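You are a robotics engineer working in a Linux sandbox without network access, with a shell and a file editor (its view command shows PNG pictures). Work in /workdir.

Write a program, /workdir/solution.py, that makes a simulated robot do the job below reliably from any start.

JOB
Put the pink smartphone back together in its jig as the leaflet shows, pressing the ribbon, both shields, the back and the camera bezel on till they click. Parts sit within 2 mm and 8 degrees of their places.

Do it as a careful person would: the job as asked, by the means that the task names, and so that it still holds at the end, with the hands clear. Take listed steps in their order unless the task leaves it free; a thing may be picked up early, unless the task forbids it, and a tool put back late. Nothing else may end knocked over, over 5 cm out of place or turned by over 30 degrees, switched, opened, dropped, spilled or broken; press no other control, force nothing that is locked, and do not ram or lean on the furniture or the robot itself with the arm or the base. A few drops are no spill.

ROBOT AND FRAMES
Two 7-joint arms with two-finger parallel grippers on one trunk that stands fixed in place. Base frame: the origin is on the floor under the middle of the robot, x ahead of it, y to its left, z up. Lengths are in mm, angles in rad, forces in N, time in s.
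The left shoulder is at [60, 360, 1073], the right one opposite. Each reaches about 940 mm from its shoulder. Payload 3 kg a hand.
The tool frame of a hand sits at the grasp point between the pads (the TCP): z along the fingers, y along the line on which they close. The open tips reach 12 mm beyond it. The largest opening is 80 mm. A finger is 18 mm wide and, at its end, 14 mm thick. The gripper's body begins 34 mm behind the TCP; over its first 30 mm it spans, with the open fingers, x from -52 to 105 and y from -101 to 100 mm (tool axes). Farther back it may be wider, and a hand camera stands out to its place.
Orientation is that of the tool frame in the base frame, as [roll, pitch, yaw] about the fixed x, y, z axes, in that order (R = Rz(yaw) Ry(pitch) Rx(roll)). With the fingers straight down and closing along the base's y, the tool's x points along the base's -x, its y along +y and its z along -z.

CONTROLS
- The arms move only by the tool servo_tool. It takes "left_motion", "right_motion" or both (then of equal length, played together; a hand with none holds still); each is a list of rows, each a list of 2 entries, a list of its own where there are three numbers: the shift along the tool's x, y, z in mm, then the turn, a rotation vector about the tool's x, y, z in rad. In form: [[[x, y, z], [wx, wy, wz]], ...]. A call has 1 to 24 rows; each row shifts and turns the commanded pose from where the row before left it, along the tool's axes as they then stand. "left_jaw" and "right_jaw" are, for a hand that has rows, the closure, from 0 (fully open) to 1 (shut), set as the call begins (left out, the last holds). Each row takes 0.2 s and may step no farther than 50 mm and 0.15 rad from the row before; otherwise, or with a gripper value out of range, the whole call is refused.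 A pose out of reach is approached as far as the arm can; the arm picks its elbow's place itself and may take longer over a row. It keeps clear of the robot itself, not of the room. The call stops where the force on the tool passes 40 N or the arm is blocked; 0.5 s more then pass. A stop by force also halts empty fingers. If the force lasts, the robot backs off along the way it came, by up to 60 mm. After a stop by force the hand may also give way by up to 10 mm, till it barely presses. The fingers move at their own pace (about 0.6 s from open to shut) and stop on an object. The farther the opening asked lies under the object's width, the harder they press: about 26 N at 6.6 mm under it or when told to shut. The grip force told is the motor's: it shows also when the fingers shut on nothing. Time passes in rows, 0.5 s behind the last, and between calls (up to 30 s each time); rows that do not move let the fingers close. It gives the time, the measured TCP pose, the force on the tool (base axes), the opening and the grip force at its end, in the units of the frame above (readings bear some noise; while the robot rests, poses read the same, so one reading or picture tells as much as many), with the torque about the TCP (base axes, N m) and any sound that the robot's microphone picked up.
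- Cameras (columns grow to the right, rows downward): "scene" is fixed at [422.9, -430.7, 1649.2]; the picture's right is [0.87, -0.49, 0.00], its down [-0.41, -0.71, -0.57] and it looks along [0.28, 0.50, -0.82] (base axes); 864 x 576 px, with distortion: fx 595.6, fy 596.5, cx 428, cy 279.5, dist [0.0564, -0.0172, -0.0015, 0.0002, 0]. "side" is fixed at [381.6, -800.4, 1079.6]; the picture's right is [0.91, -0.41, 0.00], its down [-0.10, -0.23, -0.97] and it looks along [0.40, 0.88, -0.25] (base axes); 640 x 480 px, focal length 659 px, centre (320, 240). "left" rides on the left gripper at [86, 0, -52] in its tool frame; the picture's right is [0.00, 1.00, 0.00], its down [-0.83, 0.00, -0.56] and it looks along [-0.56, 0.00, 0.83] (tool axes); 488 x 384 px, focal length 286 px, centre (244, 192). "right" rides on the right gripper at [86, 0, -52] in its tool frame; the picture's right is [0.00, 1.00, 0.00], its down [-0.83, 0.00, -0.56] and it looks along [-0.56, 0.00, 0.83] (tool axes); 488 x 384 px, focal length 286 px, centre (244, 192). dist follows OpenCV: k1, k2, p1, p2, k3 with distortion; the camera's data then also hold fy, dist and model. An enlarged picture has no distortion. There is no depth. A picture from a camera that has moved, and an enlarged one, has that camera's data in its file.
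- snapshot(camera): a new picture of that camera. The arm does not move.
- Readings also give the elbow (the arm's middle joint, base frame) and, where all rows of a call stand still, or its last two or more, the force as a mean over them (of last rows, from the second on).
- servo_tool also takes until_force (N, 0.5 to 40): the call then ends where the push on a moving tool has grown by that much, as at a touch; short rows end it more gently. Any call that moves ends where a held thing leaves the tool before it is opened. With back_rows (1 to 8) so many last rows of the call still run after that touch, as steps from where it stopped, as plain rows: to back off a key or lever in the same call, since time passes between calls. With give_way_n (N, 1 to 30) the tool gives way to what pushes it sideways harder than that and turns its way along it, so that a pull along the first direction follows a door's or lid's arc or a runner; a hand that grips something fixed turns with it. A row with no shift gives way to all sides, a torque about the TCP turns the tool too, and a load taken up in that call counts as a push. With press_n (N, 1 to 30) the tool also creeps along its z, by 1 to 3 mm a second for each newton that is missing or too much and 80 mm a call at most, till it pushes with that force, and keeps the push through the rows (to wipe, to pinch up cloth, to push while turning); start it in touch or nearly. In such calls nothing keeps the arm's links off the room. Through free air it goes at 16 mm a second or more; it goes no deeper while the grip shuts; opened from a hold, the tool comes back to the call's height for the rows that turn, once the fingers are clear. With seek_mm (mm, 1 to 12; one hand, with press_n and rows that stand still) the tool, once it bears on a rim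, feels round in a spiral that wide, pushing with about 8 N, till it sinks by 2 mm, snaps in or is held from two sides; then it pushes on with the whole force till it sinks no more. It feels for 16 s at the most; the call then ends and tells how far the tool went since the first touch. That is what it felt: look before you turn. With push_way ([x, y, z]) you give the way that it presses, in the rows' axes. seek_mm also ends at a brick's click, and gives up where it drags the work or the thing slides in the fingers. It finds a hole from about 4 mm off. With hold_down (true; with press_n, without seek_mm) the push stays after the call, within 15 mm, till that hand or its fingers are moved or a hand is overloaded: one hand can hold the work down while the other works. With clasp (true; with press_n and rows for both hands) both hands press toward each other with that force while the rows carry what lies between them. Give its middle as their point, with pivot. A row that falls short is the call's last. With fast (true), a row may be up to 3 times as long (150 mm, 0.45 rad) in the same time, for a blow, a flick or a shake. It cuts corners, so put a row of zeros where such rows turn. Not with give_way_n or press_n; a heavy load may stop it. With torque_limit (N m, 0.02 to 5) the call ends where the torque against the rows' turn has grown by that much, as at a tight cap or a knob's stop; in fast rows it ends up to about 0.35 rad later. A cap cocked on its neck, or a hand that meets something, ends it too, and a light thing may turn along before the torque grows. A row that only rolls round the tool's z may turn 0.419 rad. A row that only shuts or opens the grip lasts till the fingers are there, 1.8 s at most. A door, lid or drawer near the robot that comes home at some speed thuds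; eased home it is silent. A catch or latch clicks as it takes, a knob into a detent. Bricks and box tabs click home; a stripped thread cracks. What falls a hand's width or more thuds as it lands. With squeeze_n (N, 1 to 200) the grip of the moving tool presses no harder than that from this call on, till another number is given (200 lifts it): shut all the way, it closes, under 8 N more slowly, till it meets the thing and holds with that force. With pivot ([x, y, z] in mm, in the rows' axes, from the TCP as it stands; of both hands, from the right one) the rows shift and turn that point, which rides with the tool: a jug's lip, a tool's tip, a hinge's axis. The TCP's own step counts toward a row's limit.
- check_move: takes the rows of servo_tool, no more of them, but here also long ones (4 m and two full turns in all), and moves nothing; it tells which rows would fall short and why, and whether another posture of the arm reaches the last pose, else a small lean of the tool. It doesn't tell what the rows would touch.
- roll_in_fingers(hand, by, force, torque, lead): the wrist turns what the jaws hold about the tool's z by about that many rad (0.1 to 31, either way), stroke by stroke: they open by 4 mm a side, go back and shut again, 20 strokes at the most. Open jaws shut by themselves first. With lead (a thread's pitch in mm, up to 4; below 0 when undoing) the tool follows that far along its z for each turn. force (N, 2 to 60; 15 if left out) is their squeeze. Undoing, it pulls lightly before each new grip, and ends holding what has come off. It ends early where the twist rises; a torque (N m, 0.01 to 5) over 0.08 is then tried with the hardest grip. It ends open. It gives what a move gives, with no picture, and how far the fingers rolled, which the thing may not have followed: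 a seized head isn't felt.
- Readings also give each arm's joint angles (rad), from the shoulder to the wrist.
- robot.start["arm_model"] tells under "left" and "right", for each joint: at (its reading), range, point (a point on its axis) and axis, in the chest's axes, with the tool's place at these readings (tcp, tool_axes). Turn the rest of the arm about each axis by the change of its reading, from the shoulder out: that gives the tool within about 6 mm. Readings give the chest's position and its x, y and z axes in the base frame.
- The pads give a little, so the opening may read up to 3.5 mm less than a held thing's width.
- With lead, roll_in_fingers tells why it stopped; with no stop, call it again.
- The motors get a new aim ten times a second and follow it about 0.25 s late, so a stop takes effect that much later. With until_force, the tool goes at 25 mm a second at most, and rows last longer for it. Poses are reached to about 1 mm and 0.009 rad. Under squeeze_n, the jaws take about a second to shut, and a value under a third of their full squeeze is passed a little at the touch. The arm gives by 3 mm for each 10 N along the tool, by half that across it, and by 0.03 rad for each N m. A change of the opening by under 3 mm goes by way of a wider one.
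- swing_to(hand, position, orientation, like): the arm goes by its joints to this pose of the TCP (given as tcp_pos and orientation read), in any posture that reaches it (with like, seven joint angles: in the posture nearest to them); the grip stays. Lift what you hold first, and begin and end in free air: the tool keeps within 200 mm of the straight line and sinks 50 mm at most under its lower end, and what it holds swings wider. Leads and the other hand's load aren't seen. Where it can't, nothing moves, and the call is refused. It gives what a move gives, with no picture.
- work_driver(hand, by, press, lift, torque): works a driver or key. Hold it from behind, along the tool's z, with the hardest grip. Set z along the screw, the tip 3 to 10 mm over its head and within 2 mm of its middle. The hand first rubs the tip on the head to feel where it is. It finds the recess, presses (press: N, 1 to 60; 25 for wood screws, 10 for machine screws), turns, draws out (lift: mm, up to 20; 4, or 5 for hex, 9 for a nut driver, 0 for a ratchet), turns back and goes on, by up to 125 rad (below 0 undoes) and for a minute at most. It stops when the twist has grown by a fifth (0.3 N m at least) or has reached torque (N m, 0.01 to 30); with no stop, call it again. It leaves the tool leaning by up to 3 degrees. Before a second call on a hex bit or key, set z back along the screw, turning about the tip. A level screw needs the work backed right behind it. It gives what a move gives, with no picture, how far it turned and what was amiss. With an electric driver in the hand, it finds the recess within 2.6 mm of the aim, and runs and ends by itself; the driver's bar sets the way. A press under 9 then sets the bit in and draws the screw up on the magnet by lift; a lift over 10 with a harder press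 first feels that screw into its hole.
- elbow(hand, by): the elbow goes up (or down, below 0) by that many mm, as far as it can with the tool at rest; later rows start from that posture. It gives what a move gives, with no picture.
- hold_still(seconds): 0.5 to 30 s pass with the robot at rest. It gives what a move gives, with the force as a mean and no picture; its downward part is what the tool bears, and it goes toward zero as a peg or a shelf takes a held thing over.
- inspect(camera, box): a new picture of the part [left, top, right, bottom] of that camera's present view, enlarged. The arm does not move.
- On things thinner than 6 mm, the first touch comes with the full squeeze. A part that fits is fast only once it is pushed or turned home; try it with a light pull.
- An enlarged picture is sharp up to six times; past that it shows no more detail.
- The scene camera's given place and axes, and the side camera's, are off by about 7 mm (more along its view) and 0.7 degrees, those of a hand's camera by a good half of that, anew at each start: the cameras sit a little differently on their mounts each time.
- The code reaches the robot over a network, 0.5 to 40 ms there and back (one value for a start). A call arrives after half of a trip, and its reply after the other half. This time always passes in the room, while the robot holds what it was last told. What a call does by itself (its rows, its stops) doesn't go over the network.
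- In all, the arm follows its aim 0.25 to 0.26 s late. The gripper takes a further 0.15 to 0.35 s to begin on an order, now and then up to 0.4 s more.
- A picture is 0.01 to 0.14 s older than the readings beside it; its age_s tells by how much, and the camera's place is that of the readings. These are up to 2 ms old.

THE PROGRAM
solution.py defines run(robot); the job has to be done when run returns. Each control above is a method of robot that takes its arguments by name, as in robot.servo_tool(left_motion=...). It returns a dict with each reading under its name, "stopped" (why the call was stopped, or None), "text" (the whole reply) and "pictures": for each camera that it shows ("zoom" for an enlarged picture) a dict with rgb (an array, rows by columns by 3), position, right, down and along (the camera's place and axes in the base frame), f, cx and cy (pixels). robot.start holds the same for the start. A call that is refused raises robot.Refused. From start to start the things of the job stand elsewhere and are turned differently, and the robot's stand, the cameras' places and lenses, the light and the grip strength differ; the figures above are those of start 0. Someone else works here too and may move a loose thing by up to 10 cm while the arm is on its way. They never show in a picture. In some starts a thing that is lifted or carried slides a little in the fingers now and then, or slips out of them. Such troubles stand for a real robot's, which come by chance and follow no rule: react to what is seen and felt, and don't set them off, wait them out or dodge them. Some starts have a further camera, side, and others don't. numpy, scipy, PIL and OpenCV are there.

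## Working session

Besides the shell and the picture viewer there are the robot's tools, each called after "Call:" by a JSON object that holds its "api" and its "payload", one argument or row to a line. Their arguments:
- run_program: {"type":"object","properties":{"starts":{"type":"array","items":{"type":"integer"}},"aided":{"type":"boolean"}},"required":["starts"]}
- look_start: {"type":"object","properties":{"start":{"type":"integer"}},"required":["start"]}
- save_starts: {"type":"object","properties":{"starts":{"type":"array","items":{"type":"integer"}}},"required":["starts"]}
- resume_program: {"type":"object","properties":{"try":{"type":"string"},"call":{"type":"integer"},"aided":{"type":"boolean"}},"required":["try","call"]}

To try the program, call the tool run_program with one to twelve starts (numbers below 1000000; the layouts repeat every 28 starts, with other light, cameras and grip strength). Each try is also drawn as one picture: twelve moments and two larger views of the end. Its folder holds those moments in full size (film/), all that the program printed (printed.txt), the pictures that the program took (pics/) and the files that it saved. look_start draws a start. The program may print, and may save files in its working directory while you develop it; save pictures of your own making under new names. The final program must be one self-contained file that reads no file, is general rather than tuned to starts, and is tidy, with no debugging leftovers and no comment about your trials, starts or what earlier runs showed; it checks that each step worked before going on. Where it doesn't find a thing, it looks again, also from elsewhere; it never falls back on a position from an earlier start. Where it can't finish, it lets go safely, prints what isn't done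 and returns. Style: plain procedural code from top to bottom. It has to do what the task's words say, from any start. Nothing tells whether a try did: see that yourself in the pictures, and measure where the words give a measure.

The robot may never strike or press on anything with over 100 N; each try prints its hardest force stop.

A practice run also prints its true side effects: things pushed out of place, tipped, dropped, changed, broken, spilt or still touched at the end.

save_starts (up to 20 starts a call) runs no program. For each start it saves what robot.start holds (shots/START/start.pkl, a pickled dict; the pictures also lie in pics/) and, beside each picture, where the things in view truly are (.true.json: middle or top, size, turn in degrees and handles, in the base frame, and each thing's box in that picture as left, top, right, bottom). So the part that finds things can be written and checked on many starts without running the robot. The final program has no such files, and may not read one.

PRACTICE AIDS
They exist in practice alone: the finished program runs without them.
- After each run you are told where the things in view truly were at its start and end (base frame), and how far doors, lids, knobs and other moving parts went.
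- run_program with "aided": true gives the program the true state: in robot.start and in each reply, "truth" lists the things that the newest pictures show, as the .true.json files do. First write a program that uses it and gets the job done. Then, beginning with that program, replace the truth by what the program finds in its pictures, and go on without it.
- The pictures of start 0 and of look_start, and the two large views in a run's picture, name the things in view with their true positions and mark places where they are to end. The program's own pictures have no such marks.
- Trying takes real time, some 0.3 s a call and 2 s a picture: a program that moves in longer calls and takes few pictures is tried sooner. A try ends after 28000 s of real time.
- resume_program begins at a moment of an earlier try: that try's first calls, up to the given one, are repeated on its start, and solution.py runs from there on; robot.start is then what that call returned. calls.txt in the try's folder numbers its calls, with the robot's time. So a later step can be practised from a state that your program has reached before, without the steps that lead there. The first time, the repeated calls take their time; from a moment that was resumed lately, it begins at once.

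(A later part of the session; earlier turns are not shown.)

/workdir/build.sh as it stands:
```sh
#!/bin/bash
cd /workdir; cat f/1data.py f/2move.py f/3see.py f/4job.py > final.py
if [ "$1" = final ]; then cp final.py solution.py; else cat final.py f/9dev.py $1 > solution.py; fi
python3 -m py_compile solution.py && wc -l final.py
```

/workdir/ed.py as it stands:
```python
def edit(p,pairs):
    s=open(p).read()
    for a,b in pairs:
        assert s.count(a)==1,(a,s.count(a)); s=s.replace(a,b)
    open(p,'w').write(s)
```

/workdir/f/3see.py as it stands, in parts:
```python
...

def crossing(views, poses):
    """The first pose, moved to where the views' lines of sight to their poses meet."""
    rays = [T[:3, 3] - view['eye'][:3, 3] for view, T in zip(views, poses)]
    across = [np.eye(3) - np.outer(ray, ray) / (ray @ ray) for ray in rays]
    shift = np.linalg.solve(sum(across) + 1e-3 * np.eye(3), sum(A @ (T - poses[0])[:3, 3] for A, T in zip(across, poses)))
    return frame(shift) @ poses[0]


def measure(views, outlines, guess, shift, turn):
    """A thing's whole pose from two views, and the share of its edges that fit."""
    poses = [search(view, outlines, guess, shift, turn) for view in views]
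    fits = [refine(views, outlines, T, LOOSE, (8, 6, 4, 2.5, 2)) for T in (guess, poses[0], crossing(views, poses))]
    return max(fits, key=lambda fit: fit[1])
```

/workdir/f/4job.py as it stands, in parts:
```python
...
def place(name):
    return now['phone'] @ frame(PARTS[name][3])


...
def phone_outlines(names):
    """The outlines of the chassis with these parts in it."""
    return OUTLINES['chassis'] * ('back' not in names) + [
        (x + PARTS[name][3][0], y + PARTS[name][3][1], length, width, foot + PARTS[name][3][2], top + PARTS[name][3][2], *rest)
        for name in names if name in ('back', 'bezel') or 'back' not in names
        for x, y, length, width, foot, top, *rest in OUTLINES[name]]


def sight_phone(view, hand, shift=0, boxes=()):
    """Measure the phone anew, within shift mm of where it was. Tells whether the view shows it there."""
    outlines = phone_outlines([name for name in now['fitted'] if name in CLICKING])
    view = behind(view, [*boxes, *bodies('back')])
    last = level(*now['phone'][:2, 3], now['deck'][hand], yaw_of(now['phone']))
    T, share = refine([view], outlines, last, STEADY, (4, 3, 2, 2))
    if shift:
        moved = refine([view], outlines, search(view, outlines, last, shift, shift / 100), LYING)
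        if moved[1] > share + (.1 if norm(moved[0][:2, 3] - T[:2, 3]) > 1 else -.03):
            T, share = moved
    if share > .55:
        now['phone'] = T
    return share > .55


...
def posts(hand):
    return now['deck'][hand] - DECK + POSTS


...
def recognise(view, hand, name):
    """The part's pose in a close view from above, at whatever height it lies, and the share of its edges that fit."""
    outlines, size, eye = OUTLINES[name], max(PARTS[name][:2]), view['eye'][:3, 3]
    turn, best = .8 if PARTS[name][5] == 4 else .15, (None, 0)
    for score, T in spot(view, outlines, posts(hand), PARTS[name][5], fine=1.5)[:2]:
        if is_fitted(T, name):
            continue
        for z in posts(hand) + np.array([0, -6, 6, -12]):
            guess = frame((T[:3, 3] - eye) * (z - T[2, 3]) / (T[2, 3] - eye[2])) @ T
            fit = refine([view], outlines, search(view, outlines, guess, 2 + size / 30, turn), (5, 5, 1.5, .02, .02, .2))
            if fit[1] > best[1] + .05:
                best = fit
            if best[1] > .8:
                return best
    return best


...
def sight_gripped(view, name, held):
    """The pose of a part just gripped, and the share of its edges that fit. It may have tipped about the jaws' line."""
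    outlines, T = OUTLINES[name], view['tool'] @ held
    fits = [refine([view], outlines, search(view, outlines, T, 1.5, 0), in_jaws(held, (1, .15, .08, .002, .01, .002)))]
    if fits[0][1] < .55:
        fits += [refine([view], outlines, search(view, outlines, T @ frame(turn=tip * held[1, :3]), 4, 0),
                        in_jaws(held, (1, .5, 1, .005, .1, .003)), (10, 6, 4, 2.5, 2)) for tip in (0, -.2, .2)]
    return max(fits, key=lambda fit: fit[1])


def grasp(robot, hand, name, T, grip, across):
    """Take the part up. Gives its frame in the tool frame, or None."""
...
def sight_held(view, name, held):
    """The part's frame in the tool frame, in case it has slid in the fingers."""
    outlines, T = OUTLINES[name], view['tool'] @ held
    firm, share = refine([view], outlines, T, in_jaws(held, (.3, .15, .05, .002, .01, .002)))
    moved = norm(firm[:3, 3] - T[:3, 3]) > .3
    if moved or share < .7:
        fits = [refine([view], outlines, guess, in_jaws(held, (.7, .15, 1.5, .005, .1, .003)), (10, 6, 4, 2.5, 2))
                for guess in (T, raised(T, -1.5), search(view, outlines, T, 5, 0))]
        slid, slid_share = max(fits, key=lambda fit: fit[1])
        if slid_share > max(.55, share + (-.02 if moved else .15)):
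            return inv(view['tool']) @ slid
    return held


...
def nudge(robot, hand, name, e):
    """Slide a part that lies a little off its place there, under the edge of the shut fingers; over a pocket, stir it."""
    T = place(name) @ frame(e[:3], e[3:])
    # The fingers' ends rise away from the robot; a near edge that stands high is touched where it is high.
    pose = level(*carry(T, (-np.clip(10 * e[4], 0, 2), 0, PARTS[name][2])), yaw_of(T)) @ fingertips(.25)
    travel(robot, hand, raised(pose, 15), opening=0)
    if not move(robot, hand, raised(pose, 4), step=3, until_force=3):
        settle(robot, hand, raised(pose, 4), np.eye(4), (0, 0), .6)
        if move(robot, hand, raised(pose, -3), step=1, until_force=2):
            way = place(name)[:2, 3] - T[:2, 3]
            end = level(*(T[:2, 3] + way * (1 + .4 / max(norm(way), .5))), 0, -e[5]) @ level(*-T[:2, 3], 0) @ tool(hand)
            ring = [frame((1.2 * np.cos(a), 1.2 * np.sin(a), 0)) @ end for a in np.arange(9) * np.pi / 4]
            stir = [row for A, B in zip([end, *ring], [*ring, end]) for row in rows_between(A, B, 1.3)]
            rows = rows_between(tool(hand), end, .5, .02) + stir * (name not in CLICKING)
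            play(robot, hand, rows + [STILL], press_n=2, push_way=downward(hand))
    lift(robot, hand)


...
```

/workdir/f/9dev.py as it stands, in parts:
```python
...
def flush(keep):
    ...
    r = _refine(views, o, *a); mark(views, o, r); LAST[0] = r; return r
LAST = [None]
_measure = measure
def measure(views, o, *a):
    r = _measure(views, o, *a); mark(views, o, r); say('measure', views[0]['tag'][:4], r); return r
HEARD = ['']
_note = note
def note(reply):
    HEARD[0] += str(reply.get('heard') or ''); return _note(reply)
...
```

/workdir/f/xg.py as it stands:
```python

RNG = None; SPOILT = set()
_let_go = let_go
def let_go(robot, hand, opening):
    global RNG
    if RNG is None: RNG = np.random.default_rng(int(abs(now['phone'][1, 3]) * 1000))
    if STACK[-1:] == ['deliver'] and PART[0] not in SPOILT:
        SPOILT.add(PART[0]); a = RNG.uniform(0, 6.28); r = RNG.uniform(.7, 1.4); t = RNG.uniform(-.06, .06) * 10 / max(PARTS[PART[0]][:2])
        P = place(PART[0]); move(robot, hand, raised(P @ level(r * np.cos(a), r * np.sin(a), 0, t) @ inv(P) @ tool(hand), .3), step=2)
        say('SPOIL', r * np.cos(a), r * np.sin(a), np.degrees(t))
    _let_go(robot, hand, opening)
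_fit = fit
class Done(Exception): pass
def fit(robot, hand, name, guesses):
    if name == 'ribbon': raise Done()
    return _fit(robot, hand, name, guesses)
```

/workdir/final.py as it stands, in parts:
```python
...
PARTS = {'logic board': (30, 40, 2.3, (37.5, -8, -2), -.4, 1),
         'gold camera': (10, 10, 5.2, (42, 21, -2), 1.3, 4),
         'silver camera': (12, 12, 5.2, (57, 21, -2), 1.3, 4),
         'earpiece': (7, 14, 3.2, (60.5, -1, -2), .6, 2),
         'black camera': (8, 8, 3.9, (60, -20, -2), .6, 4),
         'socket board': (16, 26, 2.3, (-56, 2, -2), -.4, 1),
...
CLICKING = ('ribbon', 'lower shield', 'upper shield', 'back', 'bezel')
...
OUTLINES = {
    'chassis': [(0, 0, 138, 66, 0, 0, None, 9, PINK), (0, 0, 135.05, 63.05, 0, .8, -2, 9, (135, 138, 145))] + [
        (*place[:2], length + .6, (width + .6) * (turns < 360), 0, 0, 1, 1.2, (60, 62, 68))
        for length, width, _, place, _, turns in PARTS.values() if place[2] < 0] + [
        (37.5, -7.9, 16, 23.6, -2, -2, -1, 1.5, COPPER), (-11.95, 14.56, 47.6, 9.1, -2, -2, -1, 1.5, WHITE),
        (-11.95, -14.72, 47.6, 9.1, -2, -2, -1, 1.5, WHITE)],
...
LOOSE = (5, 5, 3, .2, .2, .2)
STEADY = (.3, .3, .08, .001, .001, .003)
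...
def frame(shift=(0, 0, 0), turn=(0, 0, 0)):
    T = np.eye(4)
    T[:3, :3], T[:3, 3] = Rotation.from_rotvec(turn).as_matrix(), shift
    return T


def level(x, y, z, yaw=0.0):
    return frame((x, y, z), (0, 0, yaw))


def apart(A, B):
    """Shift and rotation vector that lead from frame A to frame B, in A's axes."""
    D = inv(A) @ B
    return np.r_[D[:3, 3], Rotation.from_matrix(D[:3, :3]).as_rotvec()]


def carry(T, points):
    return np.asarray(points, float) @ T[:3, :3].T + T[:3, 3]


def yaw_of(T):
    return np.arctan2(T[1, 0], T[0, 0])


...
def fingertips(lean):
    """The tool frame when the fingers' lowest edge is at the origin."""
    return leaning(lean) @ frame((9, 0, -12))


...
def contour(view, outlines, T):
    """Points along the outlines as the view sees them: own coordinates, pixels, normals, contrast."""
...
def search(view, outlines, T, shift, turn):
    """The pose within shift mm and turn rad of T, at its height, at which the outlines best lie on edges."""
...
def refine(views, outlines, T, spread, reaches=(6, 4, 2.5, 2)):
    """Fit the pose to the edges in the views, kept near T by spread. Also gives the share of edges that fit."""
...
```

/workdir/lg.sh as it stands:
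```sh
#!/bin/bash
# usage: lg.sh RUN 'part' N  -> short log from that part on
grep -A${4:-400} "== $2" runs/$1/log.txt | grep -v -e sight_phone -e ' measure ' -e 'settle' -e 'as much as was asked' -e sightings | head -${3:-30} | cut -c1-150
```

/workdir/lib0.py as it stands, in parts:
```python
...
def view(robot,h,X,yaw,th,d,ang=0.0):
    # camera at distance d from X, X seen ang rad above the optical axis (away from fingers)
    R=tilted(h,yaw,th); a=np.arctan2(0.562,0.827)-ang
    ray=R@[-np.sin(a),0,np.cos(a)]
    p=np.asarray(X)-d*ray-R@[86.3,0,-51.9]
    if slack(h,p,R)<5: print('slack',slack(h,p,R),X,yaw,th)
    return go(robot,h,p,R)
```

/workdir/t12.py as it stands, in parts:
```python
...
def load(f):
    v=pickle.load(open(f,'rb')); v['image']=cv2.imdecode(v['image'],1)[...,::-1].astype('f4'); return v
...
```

View /workdir/v/a.png

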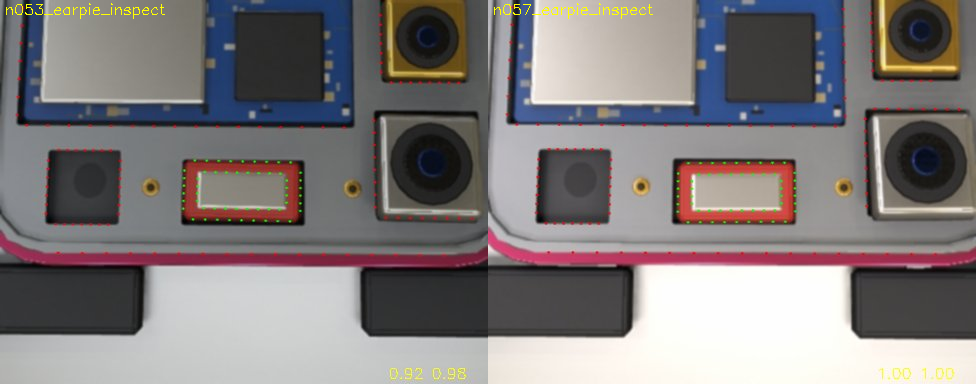

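```bash
cd /workdir && cat > t35.py <<'E'
from t24 import *
import collections
R=collections.defaultdict(list); n=collections.Counter()
for d in sorted(glob.glob('runs/067*')+glob.glob('runs/054*')):
    log=open(d+'/log.txt').read()
    for m in re.finditer(r'sight_phone (n\d+) \[.*\] (\S+)\n(?!.*sight_phone \1)',log):
        f=glob.glob(f'{d}/{m[1]}*pkl')[0]; kind=f.split('_')[-1][:-4]; tag=f.split('_')[-2]; n[kind]+=1
        if float(m[2])>.8 or kind not in('inspect','deliver'): continue
        v=load(f); fitted=v['state']['fitted']; v['screens'],v['eye'],T,s=v['fits']['chassis']
        o=phone_outlines([n for n in fitted if n in CLICKING])
        P=v['state']['phone']; last=level(*P[:2,3],v['state']['deck'][v['state']['hand']],yaw_of(P))
        a=refine([v],o,last,STEADY,(4,3,2,2))
        b=refine([v],o,search(v,o,last,1,0),STEADY,(4,3,2,2))
        c=refine([v],o,last,STEADY,(8,6,4,3,2,2))
        k='same'
        if norm(apart(a[0],b[0])[:2])>.25 or norm(apart(a[0],c[0])[:2])>.25:
            print(d[5:],m[1],tag,kind,len(contour(v,o,a[0])[0]),'%.2f'%a[1],'| search',apart(a[0],b[0])[:2],'%.2f'%b[1],'| wide',apart(a[0],c[0])[:2],'%.2f'%c[1]); k='diff'
        n[kind,k]+=1
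print(n)
E
python3 t35.py | tail -60
```

```text
054_start71 n132 uppers deliver 24 0.62 | search [-0.41  0.01] 0.54 | wide [0. 0.] 0.62
054_start84 n111 lowers inspect 66 0.67 | search [ 1.42 -0.01] 0.84 | wide [-0.  0.] 0.67
054_start85 n036 goldca inspect 120 0.58 | search [0.01 0.77] 0.97 | wide [0.02 0.71] 0.97
054_start85 n114 lowers inspect 66 0.65 | search [1.71 0.03] 0.84 | wide [-0.  0.] 0.65
054_start86 n111 lowers inspect 66 0.61 | search [ 1.31 -0.  ] 0.75 | wide [ 0. -0.] 0.61
054_start86 n132 bezel deliver 67 0.63 | search [-0.    0.29] 0.60 | wide [0. 0.] 0.63
054_start86 n133 bezel deliver 22 0.82 | search [-0.08  0.31] 0.86 | wide [-0.02 -0.  ] 0.91
054_start87 n065 blackc inspect 74 0.61 | search [0.01 0.73] 0.98 | wide [-0.03  0.6 ] 0.98
054_start87 n066 blackc inspect 72 0.57 | search [-0.    0.51] 1.00 | wide [-0.03  0.42] 1.00
054_start87 n085 loudsp inspect 100 0.72 | search [0.02 0.45] 1.00 | wide [0.01 0.38] 1.00
054_start87 n135 lowers inspect 66 0.61 | search [1.37 0.01] 0.80 | wide [0. 0.] 0.61
054_start87 n156 bezel deliver 72 0.65 | search [ 0.72 -0.08] 0.74 | wide [-0.05 -0.47] 0.49
054_start87 n159 bezel deliver 14 0.79 | search [-0.11  0.62] 1.00 | wide [-0.  0.] 0.79
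054_start87 n160 bezel deliver 14 0.79 | search [0.   0.32] 0.71 | wide [0. 0.] 0.79
054_start88 n111 lowers deliver 47 0.40 | search [1.61 0.01] 0.51 | wide [-0. -0.] 0.38
054_start88 n112 lowers deliver 36 0.73 | search [1.92 0.04] 0.58 | wide [0.29 0.  ] 0.56
054_start88 n113 lowers deliver 45 0.73 | search [ 1.2 -0. ] 0.61 | wide [-0.  0.] 0.73
054_start88 n114 lowers inspect 57 0.47 | search [ 1.3  -0.03] 0.68 | wide [-0. -0.] 0.47
054_start88 n115 lowers inspect 77 0.32 | search [-1.28  0.03] 0.69 | wide [-0.98 -0.04] 0.50
054_start89 n122 lowers inspect 66 0.74 | search [1.51 0.02] 0.98 | wide [ 0. -0.] 0.74
054_start89 n129 uppers deliver 71 0.73 | search [1.15 0.  ] 0.68 | wide [-0. -0.] 0.72
054_start89 n145 bezel deliver 14 0.79 | search [-0.01  0.32] 0.79 | wide [-0. -0.] 0.79
054_start90 n126 lowers inspect 66 0.61 | search [ 1.59 -0.  ] 0.73 | wide [-0.  0.] 0.61
054_start90 n140 back deliver 179 0.46 | search [0.   0.34] 0.50 | wide [0. 0.] 0.46
054_start90 n149 bezel deliver 21 0.71 | search [ 0.04 -0.98] 0.65 | wide [0. 0.] 0.71
054_start90 n153 bezel inspect 26 0.65 | search [ 0.   -0.82] 1.00 | wide [-0.   -0.68] 1.00
054_start90 n154 bezel inspect 25 0.76 | search [ 0.08 -0.71] 0.96 | wide [-0. -0.] 0.76
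054_start94 n115 lowers inspect 57 0.70 | search [ 1.29 -0.01] 0.94 | wide [-0.  0.] 0.70
054_start94 n136 bezel deliver 68 0.59 | search [-0.47 -0.02] 0.66 | wide [-0.01  0.01] 0.59
054_start96 n034 goldca inspect 128 0.56 | search [ 0.   -0.54] 1.00 | wide [-0.01 -0.5 ] 1.00
054_start96 n132 lowers inspect 66 0.61 | search [1.48 0.02] 0.85 | wide [0. 0.] 0.61
054_start96 n154 bezel deliver 24 0.62 | search [ 0.19 -0.6 ] 0.80 | wide [ 0. -0.] 0.62
054_start96 n157 bezel inspect 25 0.72 | search [ 0.05 -0.26] 0.80 | wide [ 0. -0.] 0.72
054_start97 n124 lowers inspect 57 0.70 | search [ 1.27 -0.02] 0.87 | wide [-0.  0.] 0.70
054_start97 n147 bezel deliver 22 0.77 | search [ 0.01 -0.99] 0.76 | wide [-0. -0.] 0.77
054_start97 n149 bezel deliver 14 0.93 | search [-0.01 -0.96] 0.93 | wide [-0. -0.] 0.93
067_start112 n039 goldca inspect 105 0.55 | search [0.  0.7] 0.98 | wide [0.01 0.65] 0.98
067_start112 n094 loudsp inspect 79 0.67 | search [0.02 0.62] 1.00 | wide [0.02 0.58] 1.00
067_start113 n035 goldca inspect 112 0.58 | search [ 0.01 -0.57] 1.00 | wide [-0.01 -0.52] 1.00
067_start113 n105 loudsp inspect 98 0.58 | search [ 0.02 -0.75] 0.83 | wide [ 0.02 -0.67] 0.80
067_start113 n117 coinmo inspect 71 0.68 | search [-0.02  0.58] 1.00 | wide [-0.02  0.5 ] 1.00
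067_start113 n118 coinmo inspect 57 0.68 | search [0.   0.72] 1.00 | wide [-0.01  0.61] 1.00
Counter({'deliver': 845, 'inspect': 578, ('deliver', 'same'): 96, 'ph': 45, ('inspect', 'diff'): 25, ('inspect', 'same'): 24, 'ji': 21, ('deliver', 'diff'): 17})
```

```bash
cd /workdir && cat > e2.py <<'E'
from ed import edit
edit('f/3see.py',[('''def crossing(views, poses):''','''def closest(fits):
    return max(fits, key=lambda fit: fit[1])


def along_sight(view, T, rise):
    """The pose, moved along the view's line of sight till it is so much higher."""
    ray = T[:3, 3] - view['eye'][:3, 3]
    return frame(ray * rise / ray[2]) @ T


def crossing(views, poses):'''),
('''    fits = [refine(views, outlines, T, LOOSE, (8, 6, 4, 2.5, 2)) for T in (guess, poses[0], crossing(views, poses))]
    return max(fits, key=lambda fit: fit[1])
''','''    higher = [along_sight(views[i], poses[i], rise) for i, rise in ((0, 1), (0, 2), (1, 2))]
    return closest(refine(views, outlines, T, LOOSE, (8, 6, 4, 2.5, 2)) for T in (guess, poses[0], crossing(views, poses), *higher))
''')])
edit('f/4job.py',[("    T, share = refine([view], outlines, last, STEADY, (4, 3, 2, 2))\n","    T, share = closest(refine([view], outlines, last, STEADY, reaches) for reaches in ((4, 3, 2, 2), (8, 6, 4, 3, 2, 2)))\n"),
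("    outlines, size, eye = OUTLINES[name], max(PARTS[name][:2]), view['eye'][:3, 3]\n","    outlines, size = OUTLINES[name], max(PARTS[name][:2])\n"),
("""        for z in posts(hand) + np.array([0, -6, 6, -12]):
            guess = frame((T[:3, 3] - eye) * (z - T[2, 3]) / (T[2, 3] - eye[2])) @ T
            fit = refine([view], outlines, search(view, outlines, guess, 2 + size / 30, turn), (5, 5, 1.5, .02, .02, .2))
""","""        for rise in (0, -6, 6, -12):
            guess = search(view, outlines, along_sight(view, T, rise), 2 + size / 30, turn)
            fit = refine([view], outlines, guess, (5, 5, 1.5, .02, .02, .2))
"""),
("    return max(fits, key=lambda fit: fit[1])\n\n\ndef grasp","    return closest(fits)\n\n\ndef grasp"),
("slid, slid_share = max(fits, key=lambda fit: fit[1])","slid, slid_share = closest(fits)")])
edit('f/9dev.py',[("LAST = [None]\n","LAST = [None]\n_closest = closest\ndef closest(fits):\n    r = _closest(fits); LAST[0] = r\n    if STACK[-1:] == ['sight_phone']: V = VIEWS[-1]['fits']; V['chassis'] = (*V['chassis'][:2], *r)\n    return r\n")])
E
python3 e2.py; ./build.sh; for s in 113:loudsp 115:silver 110:socket; do ./lg.sh 067_start${s%:*} ${s#*:} 200 | awk '/==/{n++} n<2' | grep -e SPOIL -e inspect_pl -e nudge -e '!' -e seat -e examine | head -16| cut -c1-130; echo; done
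```

```text
1064 final.py
 408 c281 .. examine (<754.8 164.9 752.8 y-0.2> 14 0.89)
 464 c332 .. SPOIL -0.27 0.86 -0.08
 472 c338 .. inspect_place [-1.43 1.26 2.28 | 0.0 0.8 0.4]
 487 c343 .. nudge None
 491 c347 .. inspect_place [-1.34 0.11 1.24 | 0.1 8.2 -2.0]
 506 c352 .. nudge None
 510 c356 .. inspect_place [-1.63 -0.11 1.26 | 0.3 8.1 -1.2]
 533 c368 .. nudge None
 537 c372 .. inspect_place [-1.80 -0.19 1.26 | -0.0 8.3 -0.8]
 555 c380 .. nudge None
 559 c384 .. inspect_place [-1.75 0.15 1.27 | 0.2 8.3 -0.4]
 559 c384 . seat loudspeaker False
 567 c389 .. examine (<586.2 -38.2 758.7 y-0.9> 14 0.71)
 581 c399 .. inspect_place [-1.66 -0.16 1.28 | 0.2 8.5 0.7]
 603 c411 .. nudge None
 607 c415 .. inspect_place [-0.39 0.03 0.26 | 0.2 0.5 0.1]

 226 c159 .. examine None
 231 c164 .. examine (<797.7 311.8 752.6 y-24.3> 12 0.86)
 257 c184 .. SPOIL -0.44 0.56 -2.48
 264 c190 .. inspect_place [-1.44 0.50 1.07 | 5.4 12.0 -0.9]
 279 c196 .. nudge None
 284 c200 .. inspect_place [-2.71 0.41 1.20 | 2.7 13.5 -0.5]
 302 c208 .. nudge None
 306 c212 .. inspect_place [-3.34 0.25 1.29 | 3.2 14.5 -0.4]
 321 c217 .. nudge None
 325 c221 .. inspect_place [-4.25 0.11 1.64 | 3.3 16.2 -0.1]
 343 c228 .. nudge None
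 347 c232 .. inspect_place [-2.86 -0.00 1.22 | 3.2 13.5 -0.6]
 347 c232 . seat silver camera False
 357 c240 .. examine (<696.6 51.1 757.8 y0.2 t12.5> 12 0.80)
 386 c264 .. inspect_place [0.08 -0.01 0.16 | 2.1 -0.5 -1.0]
 386 c264 . seat silver camera True

 323 c216 .. examine (<763.8 197.1 753.0 y13.8> 26 0.94)
 332 c221 .. !  stopped in row 5 (left hand): the held thing left the tool; the commanded pose is now the  <766.9 197.7 787.2 y13.
 338 c227 .. examine (<764.0 197.1 753.0 y13.8> 26 0.96)
 374 c258 .. SPOIL 0.70 -0.96 -1.08
 382 c264 .. inspect_place [0.81 -0.16 1.10 | 0.2 -7.4 -1.6]
 395 c269 .. nudge None
 399 c273 .. inspect_place [-0.33 0.30 0.07 | -0.4 0.0 0.1]
 399 c273 . seat socket board True
 404 c277 .. inspect_place [0.15 0.07 0.01 | 0.2 0.0 0.1]
 404 c277 . seat logic board True
 408 c281 .. inspect_place [-0.27 0.06 0.25 | 0.1 0.3 -0.1]
 408 c281 . seat gold camera True
 412 c285 .. inspect_place [-0.07 0.15 0.26 | -0.7 -0.0 0.1]
 412 c285 . seat silver camera True
 416 c289 .. inspect_place [-0.17 0.11 0.15 | 0.2 -0.3 0.5]
 416 c289 . seat earpiece True
```

```bash
cd /workdir && cat > nud.py <<'E'
import re,glob,sys,numpy as np,collections
num=lambda s:[float(x) for x in re.findall(r'-?\d+\.\d+',s)]
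R=collections.defaultdict(list)
for pat in sys.argv[1:]:
  for f in sorted(glob.glob(f'runs/{pat}*/log.txt')):
    e=None;pend=None
    for l in open(f):
        if ' == ' in l: part=l.split('== ')[1].strip(); pend=None
        elif 'inspect_place' in l:
            e=num(l.split('inspect_place')[1]) or None
            if pend is not None:
                ok=e is not None and e[2]<.65 and np.hypot(*e[:2])<1.2
                k='blind' if not pend else 'click' if part in('ribbon','lower shield','upper shield','back','bezel') else ('flat' if max(abs(pend[3]),abs(pend[4]))<1.2 else ('-x' if pend[4]>0 else '+x') if abs(pend[4])>abs(pend[3]) else 'y')
                R[k].append(part[:4]+('+' if ok else '?' if e is None else '(%.1f,%.1f>%.1f,%.1f)'%(*pend[:2],*e[:2]) if pend else '-')); pend=None
        elif ' nudge ' in l: pend=e or []
for k,r in R.items(): print(k,' '.join(r))
E
python3 nud.py 067
```

```text
+x silv+ batt+ logi+ sock+ batt+ blac+ sock+ loud+ sock+ loud+
-x coin+ loud+ silv(-1.8,0.0>-2.0,0.1) silv+ gold+ loud(-1.3,0.1>-1.6,-0.1) loud(-1.6,-0.1>-1.8,-0.2) loud(-1.8,-0.2>-1.8,0.1) loud+ silv(-1.4,0.5>-2.7,0.4) silv(-2.7,0.4>-3.3,0.2) silv(-3.3,0.2>-4.2,0.1) silv(-4.2,0.1>-2.9,-0.0)
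y gold+ batt+ sock+ logi+ gold+ earp+ batt+ blac+ coin+ batt+ gold+ earp+ sock+ batt+ logi+ gold+ sock+ loud+
flat logi+ loud(-1.4,1.3>-1.3,0.1)
```

```bash
cd /workdir && cat > e3.py <<'E'
from ed import edit
edit('f/4job.py',[("""    T = place(name) @ frame(e[:3], e[3:])
    # The fingers' ends rise away from the robot; a near edge that stands high is touched where it is high.
    pose = level(*carry(T, (-np.clip(10 * e[4], 0, 2), 0, PARTS[name][2])), yaw_of(T)) @ fingertips(.25)
""","""    length, _, height = PARTS[name][:3]
    T = place(name) @ frame(e[:3], e[3:])
    # Where the near edge stands high the fingers would slip down the slope, so their slanting ends go over that edge.
    near = name not in CLICKING and e[4] * length > 1
    pose = level(*carry(T, ((-length / 2 - 1.5) * near, 0, height)), yaw_of(T)) @ fingertips(.25)
""")])
s=open('f/xg.py').read()
s=s.replace("a = RNG.uniform(0, 6.28)","a = RNG.uniform(2.6, 3.7)").replace("class Done(Exception): pass\n","").replace("raise Done()","raise SystemExit").replace("r = RNG.uniform(.7, 1.4)","r = RNG.uniform(.8, 1.5)")
s=s.replace("raise SystemExit","raise Done()")+'''
class Done(BaseException): pass
_run2 = run
def run(robot):
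    try: _run2(robot)
    except Done: flush(0); print(' '.join(EVENTS)[:300])
'''
open('f/xg.py','w').write(s)
E
python3 e3.py; ./build.sh f/xg.py
```

```text
1066 final.py
```

Call:
{"api": "run_program", "payload": {
  "starts": [102,111,113,115]
}}

```text
start 102: the program ran to its end; ended at 576 s after 419 calls; force stops 0; side effects: pr jig was pushed out of place; picture: runs/068_start102/film.png
truly, at the start (base frame, mm): blue logic board middle [793.0, 270.0, 754.0], turned -73.0 degrees; green socket board middle [812.0, 209.0, 754.0], turned -73.0 degrees; loudspeaker module middle [827.0, 157.0, 755.0], turned -73.0 degrees; large silver camera middle [732.0, 258.0, 756.0], turned -73.0 degrees; gold wide camera middle [749.0, 202.0, 756.0], turned -73.0 degrees; red earpiece middle [679.0, 242.0, 755.0], turned -73.0 degrees; coin motor middle [695.0, 186.0, 755.0], turned -73.0 degrees; silver flat battery middle [801.0, -262.0, 755.0], turned -60.0 degrees; orange ribbon strip middle [826.0, -335.0, 753.0], turned -60.0 degrees; steel upper shield middle [719.0, -309.0, 755.0], turned -60.0 degrees; black lower shield middle [715.0, -385.0, 755.0], turned -60.0 degrees; pink back shell middle [839.0, -425.0, 756.0], turned -60.0 degrees; camera bezel middle [712.0, 131.0, 754.0], turned -73.0 degrees; white sorting board middle [749.0, 202.0, 746.0], turned -73.0 degrees; pink phone chassis middle [815.0, -20.0, 757.0], turned -90.0 degrees; aluminium phone jig middle [815.0, -20.0, 749.0], turned -90.0 degrees
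truly, at the end (base frame, mm): blue logic board middle [728.0, -29.0, 758.0], turned -90.0 degrees; green socket board middle [634.0, -19.0, 758.0], turned -90.0 degrees; loudspeaker module middle [635.0, -41.0, 759.0], turned -90.0 degrees; large silver camera middle [747.0, 0.0, 760.0], turned -90.0 degrees; gold wide camera middle [732.0, 0.0, 760.0], turned -90.0 degrees; red earpiece middle [751.0, -22.0, 759.0], turned -90.0 degrees; coin motor middle [634.0, 2.0, 759.0], turned -88.0 degrees; silver flat battery middle [678.0, -21.0, 759.0], turned -90.0 degrees; orange ribbon strip middle [826.0, -335.0, 753.0], turned -60.0 degrees; steel upper shield middle [719.0, -309.0, 755.0], turned -60.0 degrees; black lower shield middle [715.0, -385.0, 755.0], turned -60.0 degrees; pink back shell middle [839.0, -425.0, 756.0], turned -60.0 degrees; camera bezel middle [712.0, 131.0, 754.0], turned -73.0 degrees; pink phone chassis middle [690.0, -21.0, 757.0], turned -90.0 degrees; aluminium phone jig middle [690.0, -21.0, 749.0], turned -90.0 degrees; white sorting board middle [749.0, 202.0, 746.0], turned -73.0 degrees
silver:nudge socket:nudge coin m:nudge batter:nudge

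start 111: the program ran to its end; ended at 556 s after 400 calls; force stops 0; side effects: pr jig was pushed out of place; picture: runs/068_start111/film.png
truly, at the start (base frame, mm): blue logic board middle [770.0, 483.0, 754.0], turned -51.0 degrees; green socket board middle [811.0, 433.0, 754.0], turned -51.0 degrees; loudspeaker module middle [845.0, 391.0, 755.0], turned -51.0 degrees; large silver camera middle [718.0, 448.0, 756.0], turned -51.0 degrees; gold wide camera middle [755.0, 403.0, 756.0], turned -51.0 degrees; small black camera middle [792.0, 358.0, 755.0], turned -51.0 degrees; red earpiece middle [675.0, 413.0, 755.0], turned -51.0 degrees; coin motor middle [712.0, 368.0, 755.0], turned -51.0 degrees; silver flat battery middle [774.0, -57.0, 755.0], turned -86.0 degrees; orange ribbon strip middle [765.0, -134.0, 753.0], turned -86.0 degrees; steel upper shield middle [680.0, -64.0, 755.0], turned -86.0 degrees; black lower shield middle [642.0, -130.0, 755.0], turned -86.0 degrees; pink back shell middle [736.0, -220.0, 756.0], turned -86.0 degrees; camera bezel middle [748.0, 323.0, 754.0], turned -51.0 degrees; teal sorting board middle [721.0, -139.0, 748.0], turned -86.0 degrees; pink phone chassis middle [765.0, 80.0, 757.0], turned -90.0 degrees
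truly, at the end (base frame, mm): blue logic board middle [681.0, 72.0, 758.0], turned -90.0 degrees; green socket board middle [587.0, 83.0, 758.0], turned -90.0 degrees; loudspeaker module middle [588.0, 60.0, 759.0], turned -91.0 degrees; large silver camera middle [700.0, 101.0, 760.0], turned -92.0 degrees; gold wide camera middle [685.0, 102.0, 760.0], turned -90.0 degrees; red earpiece middle [704.0, 80.0, 759.0], turned -90.0 degrees; coin motor middle [588.0, 104.0, 759.0], turned -95.0 degrees; silver flat battery middle [631.0, 81.0, 759.0], turned -91.0 degrees; orange ribbon strip middle [765.0, -134.0, 753.0], turned -86.0 degrees; steel upper shield middle [680.0, -64.0, 755.0], turned -86.0 degrees; black lower shield middle [642.0, -130.0, 755.0], turned -86.0 degrees; pink back shell middle [736.0, -220.0, 756.0], turned -86.0 degrees; camera bezel middle [748.0, 323.0, 754.0], turned -51.0 degrees; pink phone chassis middle [643.0, 81.0, 757.0], turned -90.0 degrees; aluminium phone jig middle [643.0, 81.0, 749.0], turned -90.0 degrees; teal sorting board middle [721.0, -139.0, 748.0], turned -86.0 degrees
gold c:nudge earpie:nudge coin m:nudge

start 113: the program ran to its end; ended at 685 s after 519 calls; force stops 0; side effects: pr jig was pushed out of place; picture: runs/068_start113/film.png
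truly, at the start (base frame, mm): blue logic board middle [756.0, 283.0, 754.0], turned -90.0 degrees; green socket board middle [755.0, 219.0, 754.0], turned -90.0 degrees; loudspeaker module middle [755.0, 165.0, 755.0], turned -90.0 degrees; large silver camera middle [694.0, 289.0, 756.0], turned -90.0 degrees; gold wide camera middle [694.0, 231.0, 756.0], turned -90.0 degrees; small black camera middle [693.0, 173.0, 755.0], turned -90.0 degrees; red earpiece middle [638.0, 290.0, 755.0], turned -90.0 degrees; coin motor middle [638.0, 231.0, 755.0], turned -90.0 degrees; silver flat battery middle [811.0, -158.0, 755.0], turned -91.0 degrees; orange ribbon strip middle [795.0, -234.0, 753.0], turned -91.0 degrees; steel upper shield middle [717.0, -156.0, 755.0], turned -91.0 degrees; black lower shield middle [674.0, -219.0, 755.0], turned -91.0 degrees; pink back shell middle [760.0, -317.0, 756.0], turned -91.0 degrees; camera bezel middle [637.0, 174.0, 754.0], turned -90.0 degrees; white sorting board middle [694.0, 231.0, 746.0], turned -90.0 degrees; teal sorting board middle [751.0, -235.0, 748.0], turned -91.0 degrees
truly, at the end (base frame, mm): blue logic board middle [678.0, -24.0, 758.0], turned -90.0 degrees; green socket board middle [585.0, -14.0, 758.0], turned -90.0 degrees; loudspeaker module middle [585.0, -36.0, 759.0], turned -90.0 degrees; large silver camera middle [698.0, 5.0, 760.0], turned -90.0 degrees; gold wide camera middle [683.0, 5.0, 760.0], turned -90.0 degrees; small black camera middle [701.0, -36.0, 759.0], turned -90.0 degrees; red earpiece middle [702.0, -17.0, 759.0], turned -90.0 degrees; coin motor middle [585.0, 7.0, 759.0], turned -93.0 degrees; silver flat battery middle [629.0, -16.0, 759.0], turned -90.0 degrees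; orange ribbon strip middle [795.0, -234.0, 753.0], turned -91.0 degrees; steel upper shield middle [717.0, -156.0, 755.0], turned -91.0 degrees; black lower shield middle [674.0, -219.0, 755.0], turned -91.0 degrees; pink back shell middle [760.0, -317.0, 756.0], turned -91.0 degrees; camera bezel middle [637.0, 174.0, 754.0], turned -90.0 degrees; pink phone chassis middle [641.0, -16.0, 757.0], turned -90.0 degrees; aluminium phone jig middle [641.0, -16.0, 749.0], turned -90.0 degrees
silver:nudge socket:nudge loudsp:nudge batter:nudge

start 115: the program ran to its end; ended at 576 s after 396 calls; force stops 0; side effects: pr jig was pushed out of place; picture: runs/068_start115/film.png
truly, at the start (base frame, mm): blue logic board middle [851.0, 279.0, 754.0], turned -116.0 degrees; green socket board middle [822.0, 222.0, 754.0], turned -116.0 degrees; loudspeaker module middle [799.0, 173.0, 755.0], turned -116.0 degrees; large silver camera middle [798.0, 312.0, 756.0], turned -116.0 degrees; gold wide camera middle [772.0, 260.0, 756.0], turned -116.0 degrees; red earpiece middle [748.0, 337.0, 755.0], turned -116.0 degrees; coin motor middle [722.0, 285.0, 755.0], turned -116.0 degrees; silver flat battery middle [821.0, -233.0, 755.0], turned -109.0 degrees; orange ribbon strip middle [783.0, -300.0, 753.0], turned -109.0 degrees; steel upper shield middle [732.0, -203.0, 755.0], turned -109.0 degrees; black lower shield middle [672.0, -250.0, 755.0], turned -109.0 degrees; pink back shell middle [724.0, -369.0, 756.0], turned -109.0 degrees; camera bezel middle [696.0, 233.0, 754.0], turned -116.0 degrees; teal sorting board middle [741.0, -288.0, 748.0], turned -109.0 degrees; white sorting board middle [772.0, 260.0, 746.0], turned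 -116.0 degrees; pink phone chassis middle [765.0, 30.0, 757.0], turned -90.0 degrees
truly, at the end (base frame, mm): blue logic board middle [679.0, 22.0, 758.0], turned -90.0 degrees; green socket board middle [585.0, 32.0, 758.0], turned -89.0 degrees; loudspeaker module middle [586.0, 10.0, 759.0], turned -90.0 degrees; large silver camera middle [698.0, 51.0, 760.0], turned -90.0 degrees; gold wide camera middle [683.0, 51.0, 760.0], turned -91.0 degrees; red earpiece middle [702.0, 29.0, 759.0], turned -89.0 degrees; coin motor middle [585.0, 53.0, 759.0], turned -89.0 degrees; silver flat battery middle [629.0, 30.0, 759.0], turned -90.0 degrees; orange ribbon strip middle [783.0, -300.0, 753.0], turned -109.0 degrees; steel upper shield middle [732.0, -203.0, 755.0], turned -109.0 degrees; black lower shield middle [672.0, -250.0, 755.0], turned -109.0 degrees; pink back shell middle [724.0, -369.0, 756.0], turned -109.0 degrees; camera bezel middle [696.0, 233.0, 754.0], turned -116.0 degrees; pink phone chassis middle [641.0, 30.0, 757.0], turned -90.0 degrees; aluminium phone jig middle [641.0, 30.0, 749.0], turned -90.0 degrees; white sorting board middle [772.0, 260.0, 746.0], turned -116.0 degrees
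logic :nudge gold c:nudge silver:nudge loudsp:nudge coin m:nudge
```

```bash
cd /workdir && python3 nud.py 068; python3 stats.py 068 | grep -v '^     '|cut -c1-150; sed -e '/^_fit = fit/,$d' -e 's/a = RNG.uniform(2.6, 3.7)/a = RNG.uniform(0, 6.28)/' -e "s/and PART\[0\] not in SPOILT/and PART[0] not in SPOILT and PART[0] in CLICKING/" -e 's/r = RNG.uniform(.8, 1.5)/r = RNG.uniform(.6, 1.8)/' -e 's/uniform(-.06, .06)/uniform(-.12, .12)/' f/xg.py > f/xh.py; cat f/xh.py; ./build.sh f/xh.py
```

```text
-x silv+ sock+ coin+ gold+ coin+ silv+ sock+ loud+ batt+ logi+ gold+ silv+ loud+ coin+
y batt+
+x earp+
logic board   n4 rel z 3.9(3.6..4.0) F>15:0 share 0.90/0.97  med [ 0.05 -0.15  0.    0.05  0.05  0.  ] mad [0.12 0.11 0.02 0.08 0.08 0.15] 
gold camera   n4 rel z 2.7(2.4..2.9) F>15:1 share 0.71/0.80  med [-0.59  0.24  0.66  0.2   7.    0.25] mad [ 0.83  0.13  0.67  0.45 10.05  1.5 ] 
silver camera n4 rel z 3.1(2.6..3.3) F>15:0 share 0.86/0.87  med [-1.47  0.03  1.08  2.   11.75  0.6 ] mad [0.32 0.02 0.1  1.05 0.6  1.42] 
earpiece      n4 rel z 3.2(2.6..3.4) F>15:1 share 0.90/0.96  med [ 0.17  0.14  0.15 -0.15  0.1   0.2 ] mad [0.07 0.16 0.02 0.22 0.68 0.08] 
black camera  n4 rel z 3.3(3.1..3.6) F>15:2 share 0.94/0.97  med [ 0.31  0.01  0.07 -0.35 -1.6   0.  ] mad [0.14 0.05 0.03 0.6  0.38 0.  ] 
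socket board  n4 rel z 3.5(3.5..4.2) F>15:0 share 0.91/0.93  med [-0.43  0.09  0.64 -0.15  4.   -0.15] mad [0.63 0.06 0.78 0.08 5.7  0.83] 
loudspeaker   n4 rel z 3.1(2.6..3.4) F>15:0 share 0.86/0.95  med [-0.7  -0.21  0.76  0.15  4.55  0.3 ] mad [0.95 0.16 0.73 0.38 5.55 0.6 ] 
coin motor    n4 rel z 4.1(4.0..4.4) F>15:2 share 0.90/0.96  med [-1.31  0.13  1.08  0.7  11.45  0.  ] mad [0.29 0.14 0.06 0.38 1.5  0.  ] 
battery       n4 rel z 3.1(2.5..3.4) F>15:0 share 0.92/0.97  med [-0.16  0.18  0.61 -0.2   0.05 -0.2 ] mad [0.17 0.44 0.82 0.3  0.22 0.15] 

RNG = None; SPOILT = set()
_let_go = let_go
def let_go(robot, hand, opening):
    global RNG
    if RNG is None: RNG = np.random.default_rng(int(abs(now['phone'][1, 3]) * 1000))
    if STACK[-1:] == ['deliver'] and PART[0] not in SPOILT and PART[0] in CLICKING:
        SPOILT.add(PART[0]); a = RNG.uniform(0, 6.28); r = RNG.uniform(.6, 1.8); t = RNG.uniform(-.12, .12) * 10 / max(PARTS[PART[0]][:2])
        P = place(PART[0]); move(robot, hand, raised(P @ level(r * np.cos(a), r * np.sin(a), 0, t) @ inv(P) @ tool(hand), .3), step=2)
        say('SPOIL', r * np.cos(a), r * np.sin(a), np.degrees(t))
    _let_go(robot, hand, opening)
1066 final.py
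```

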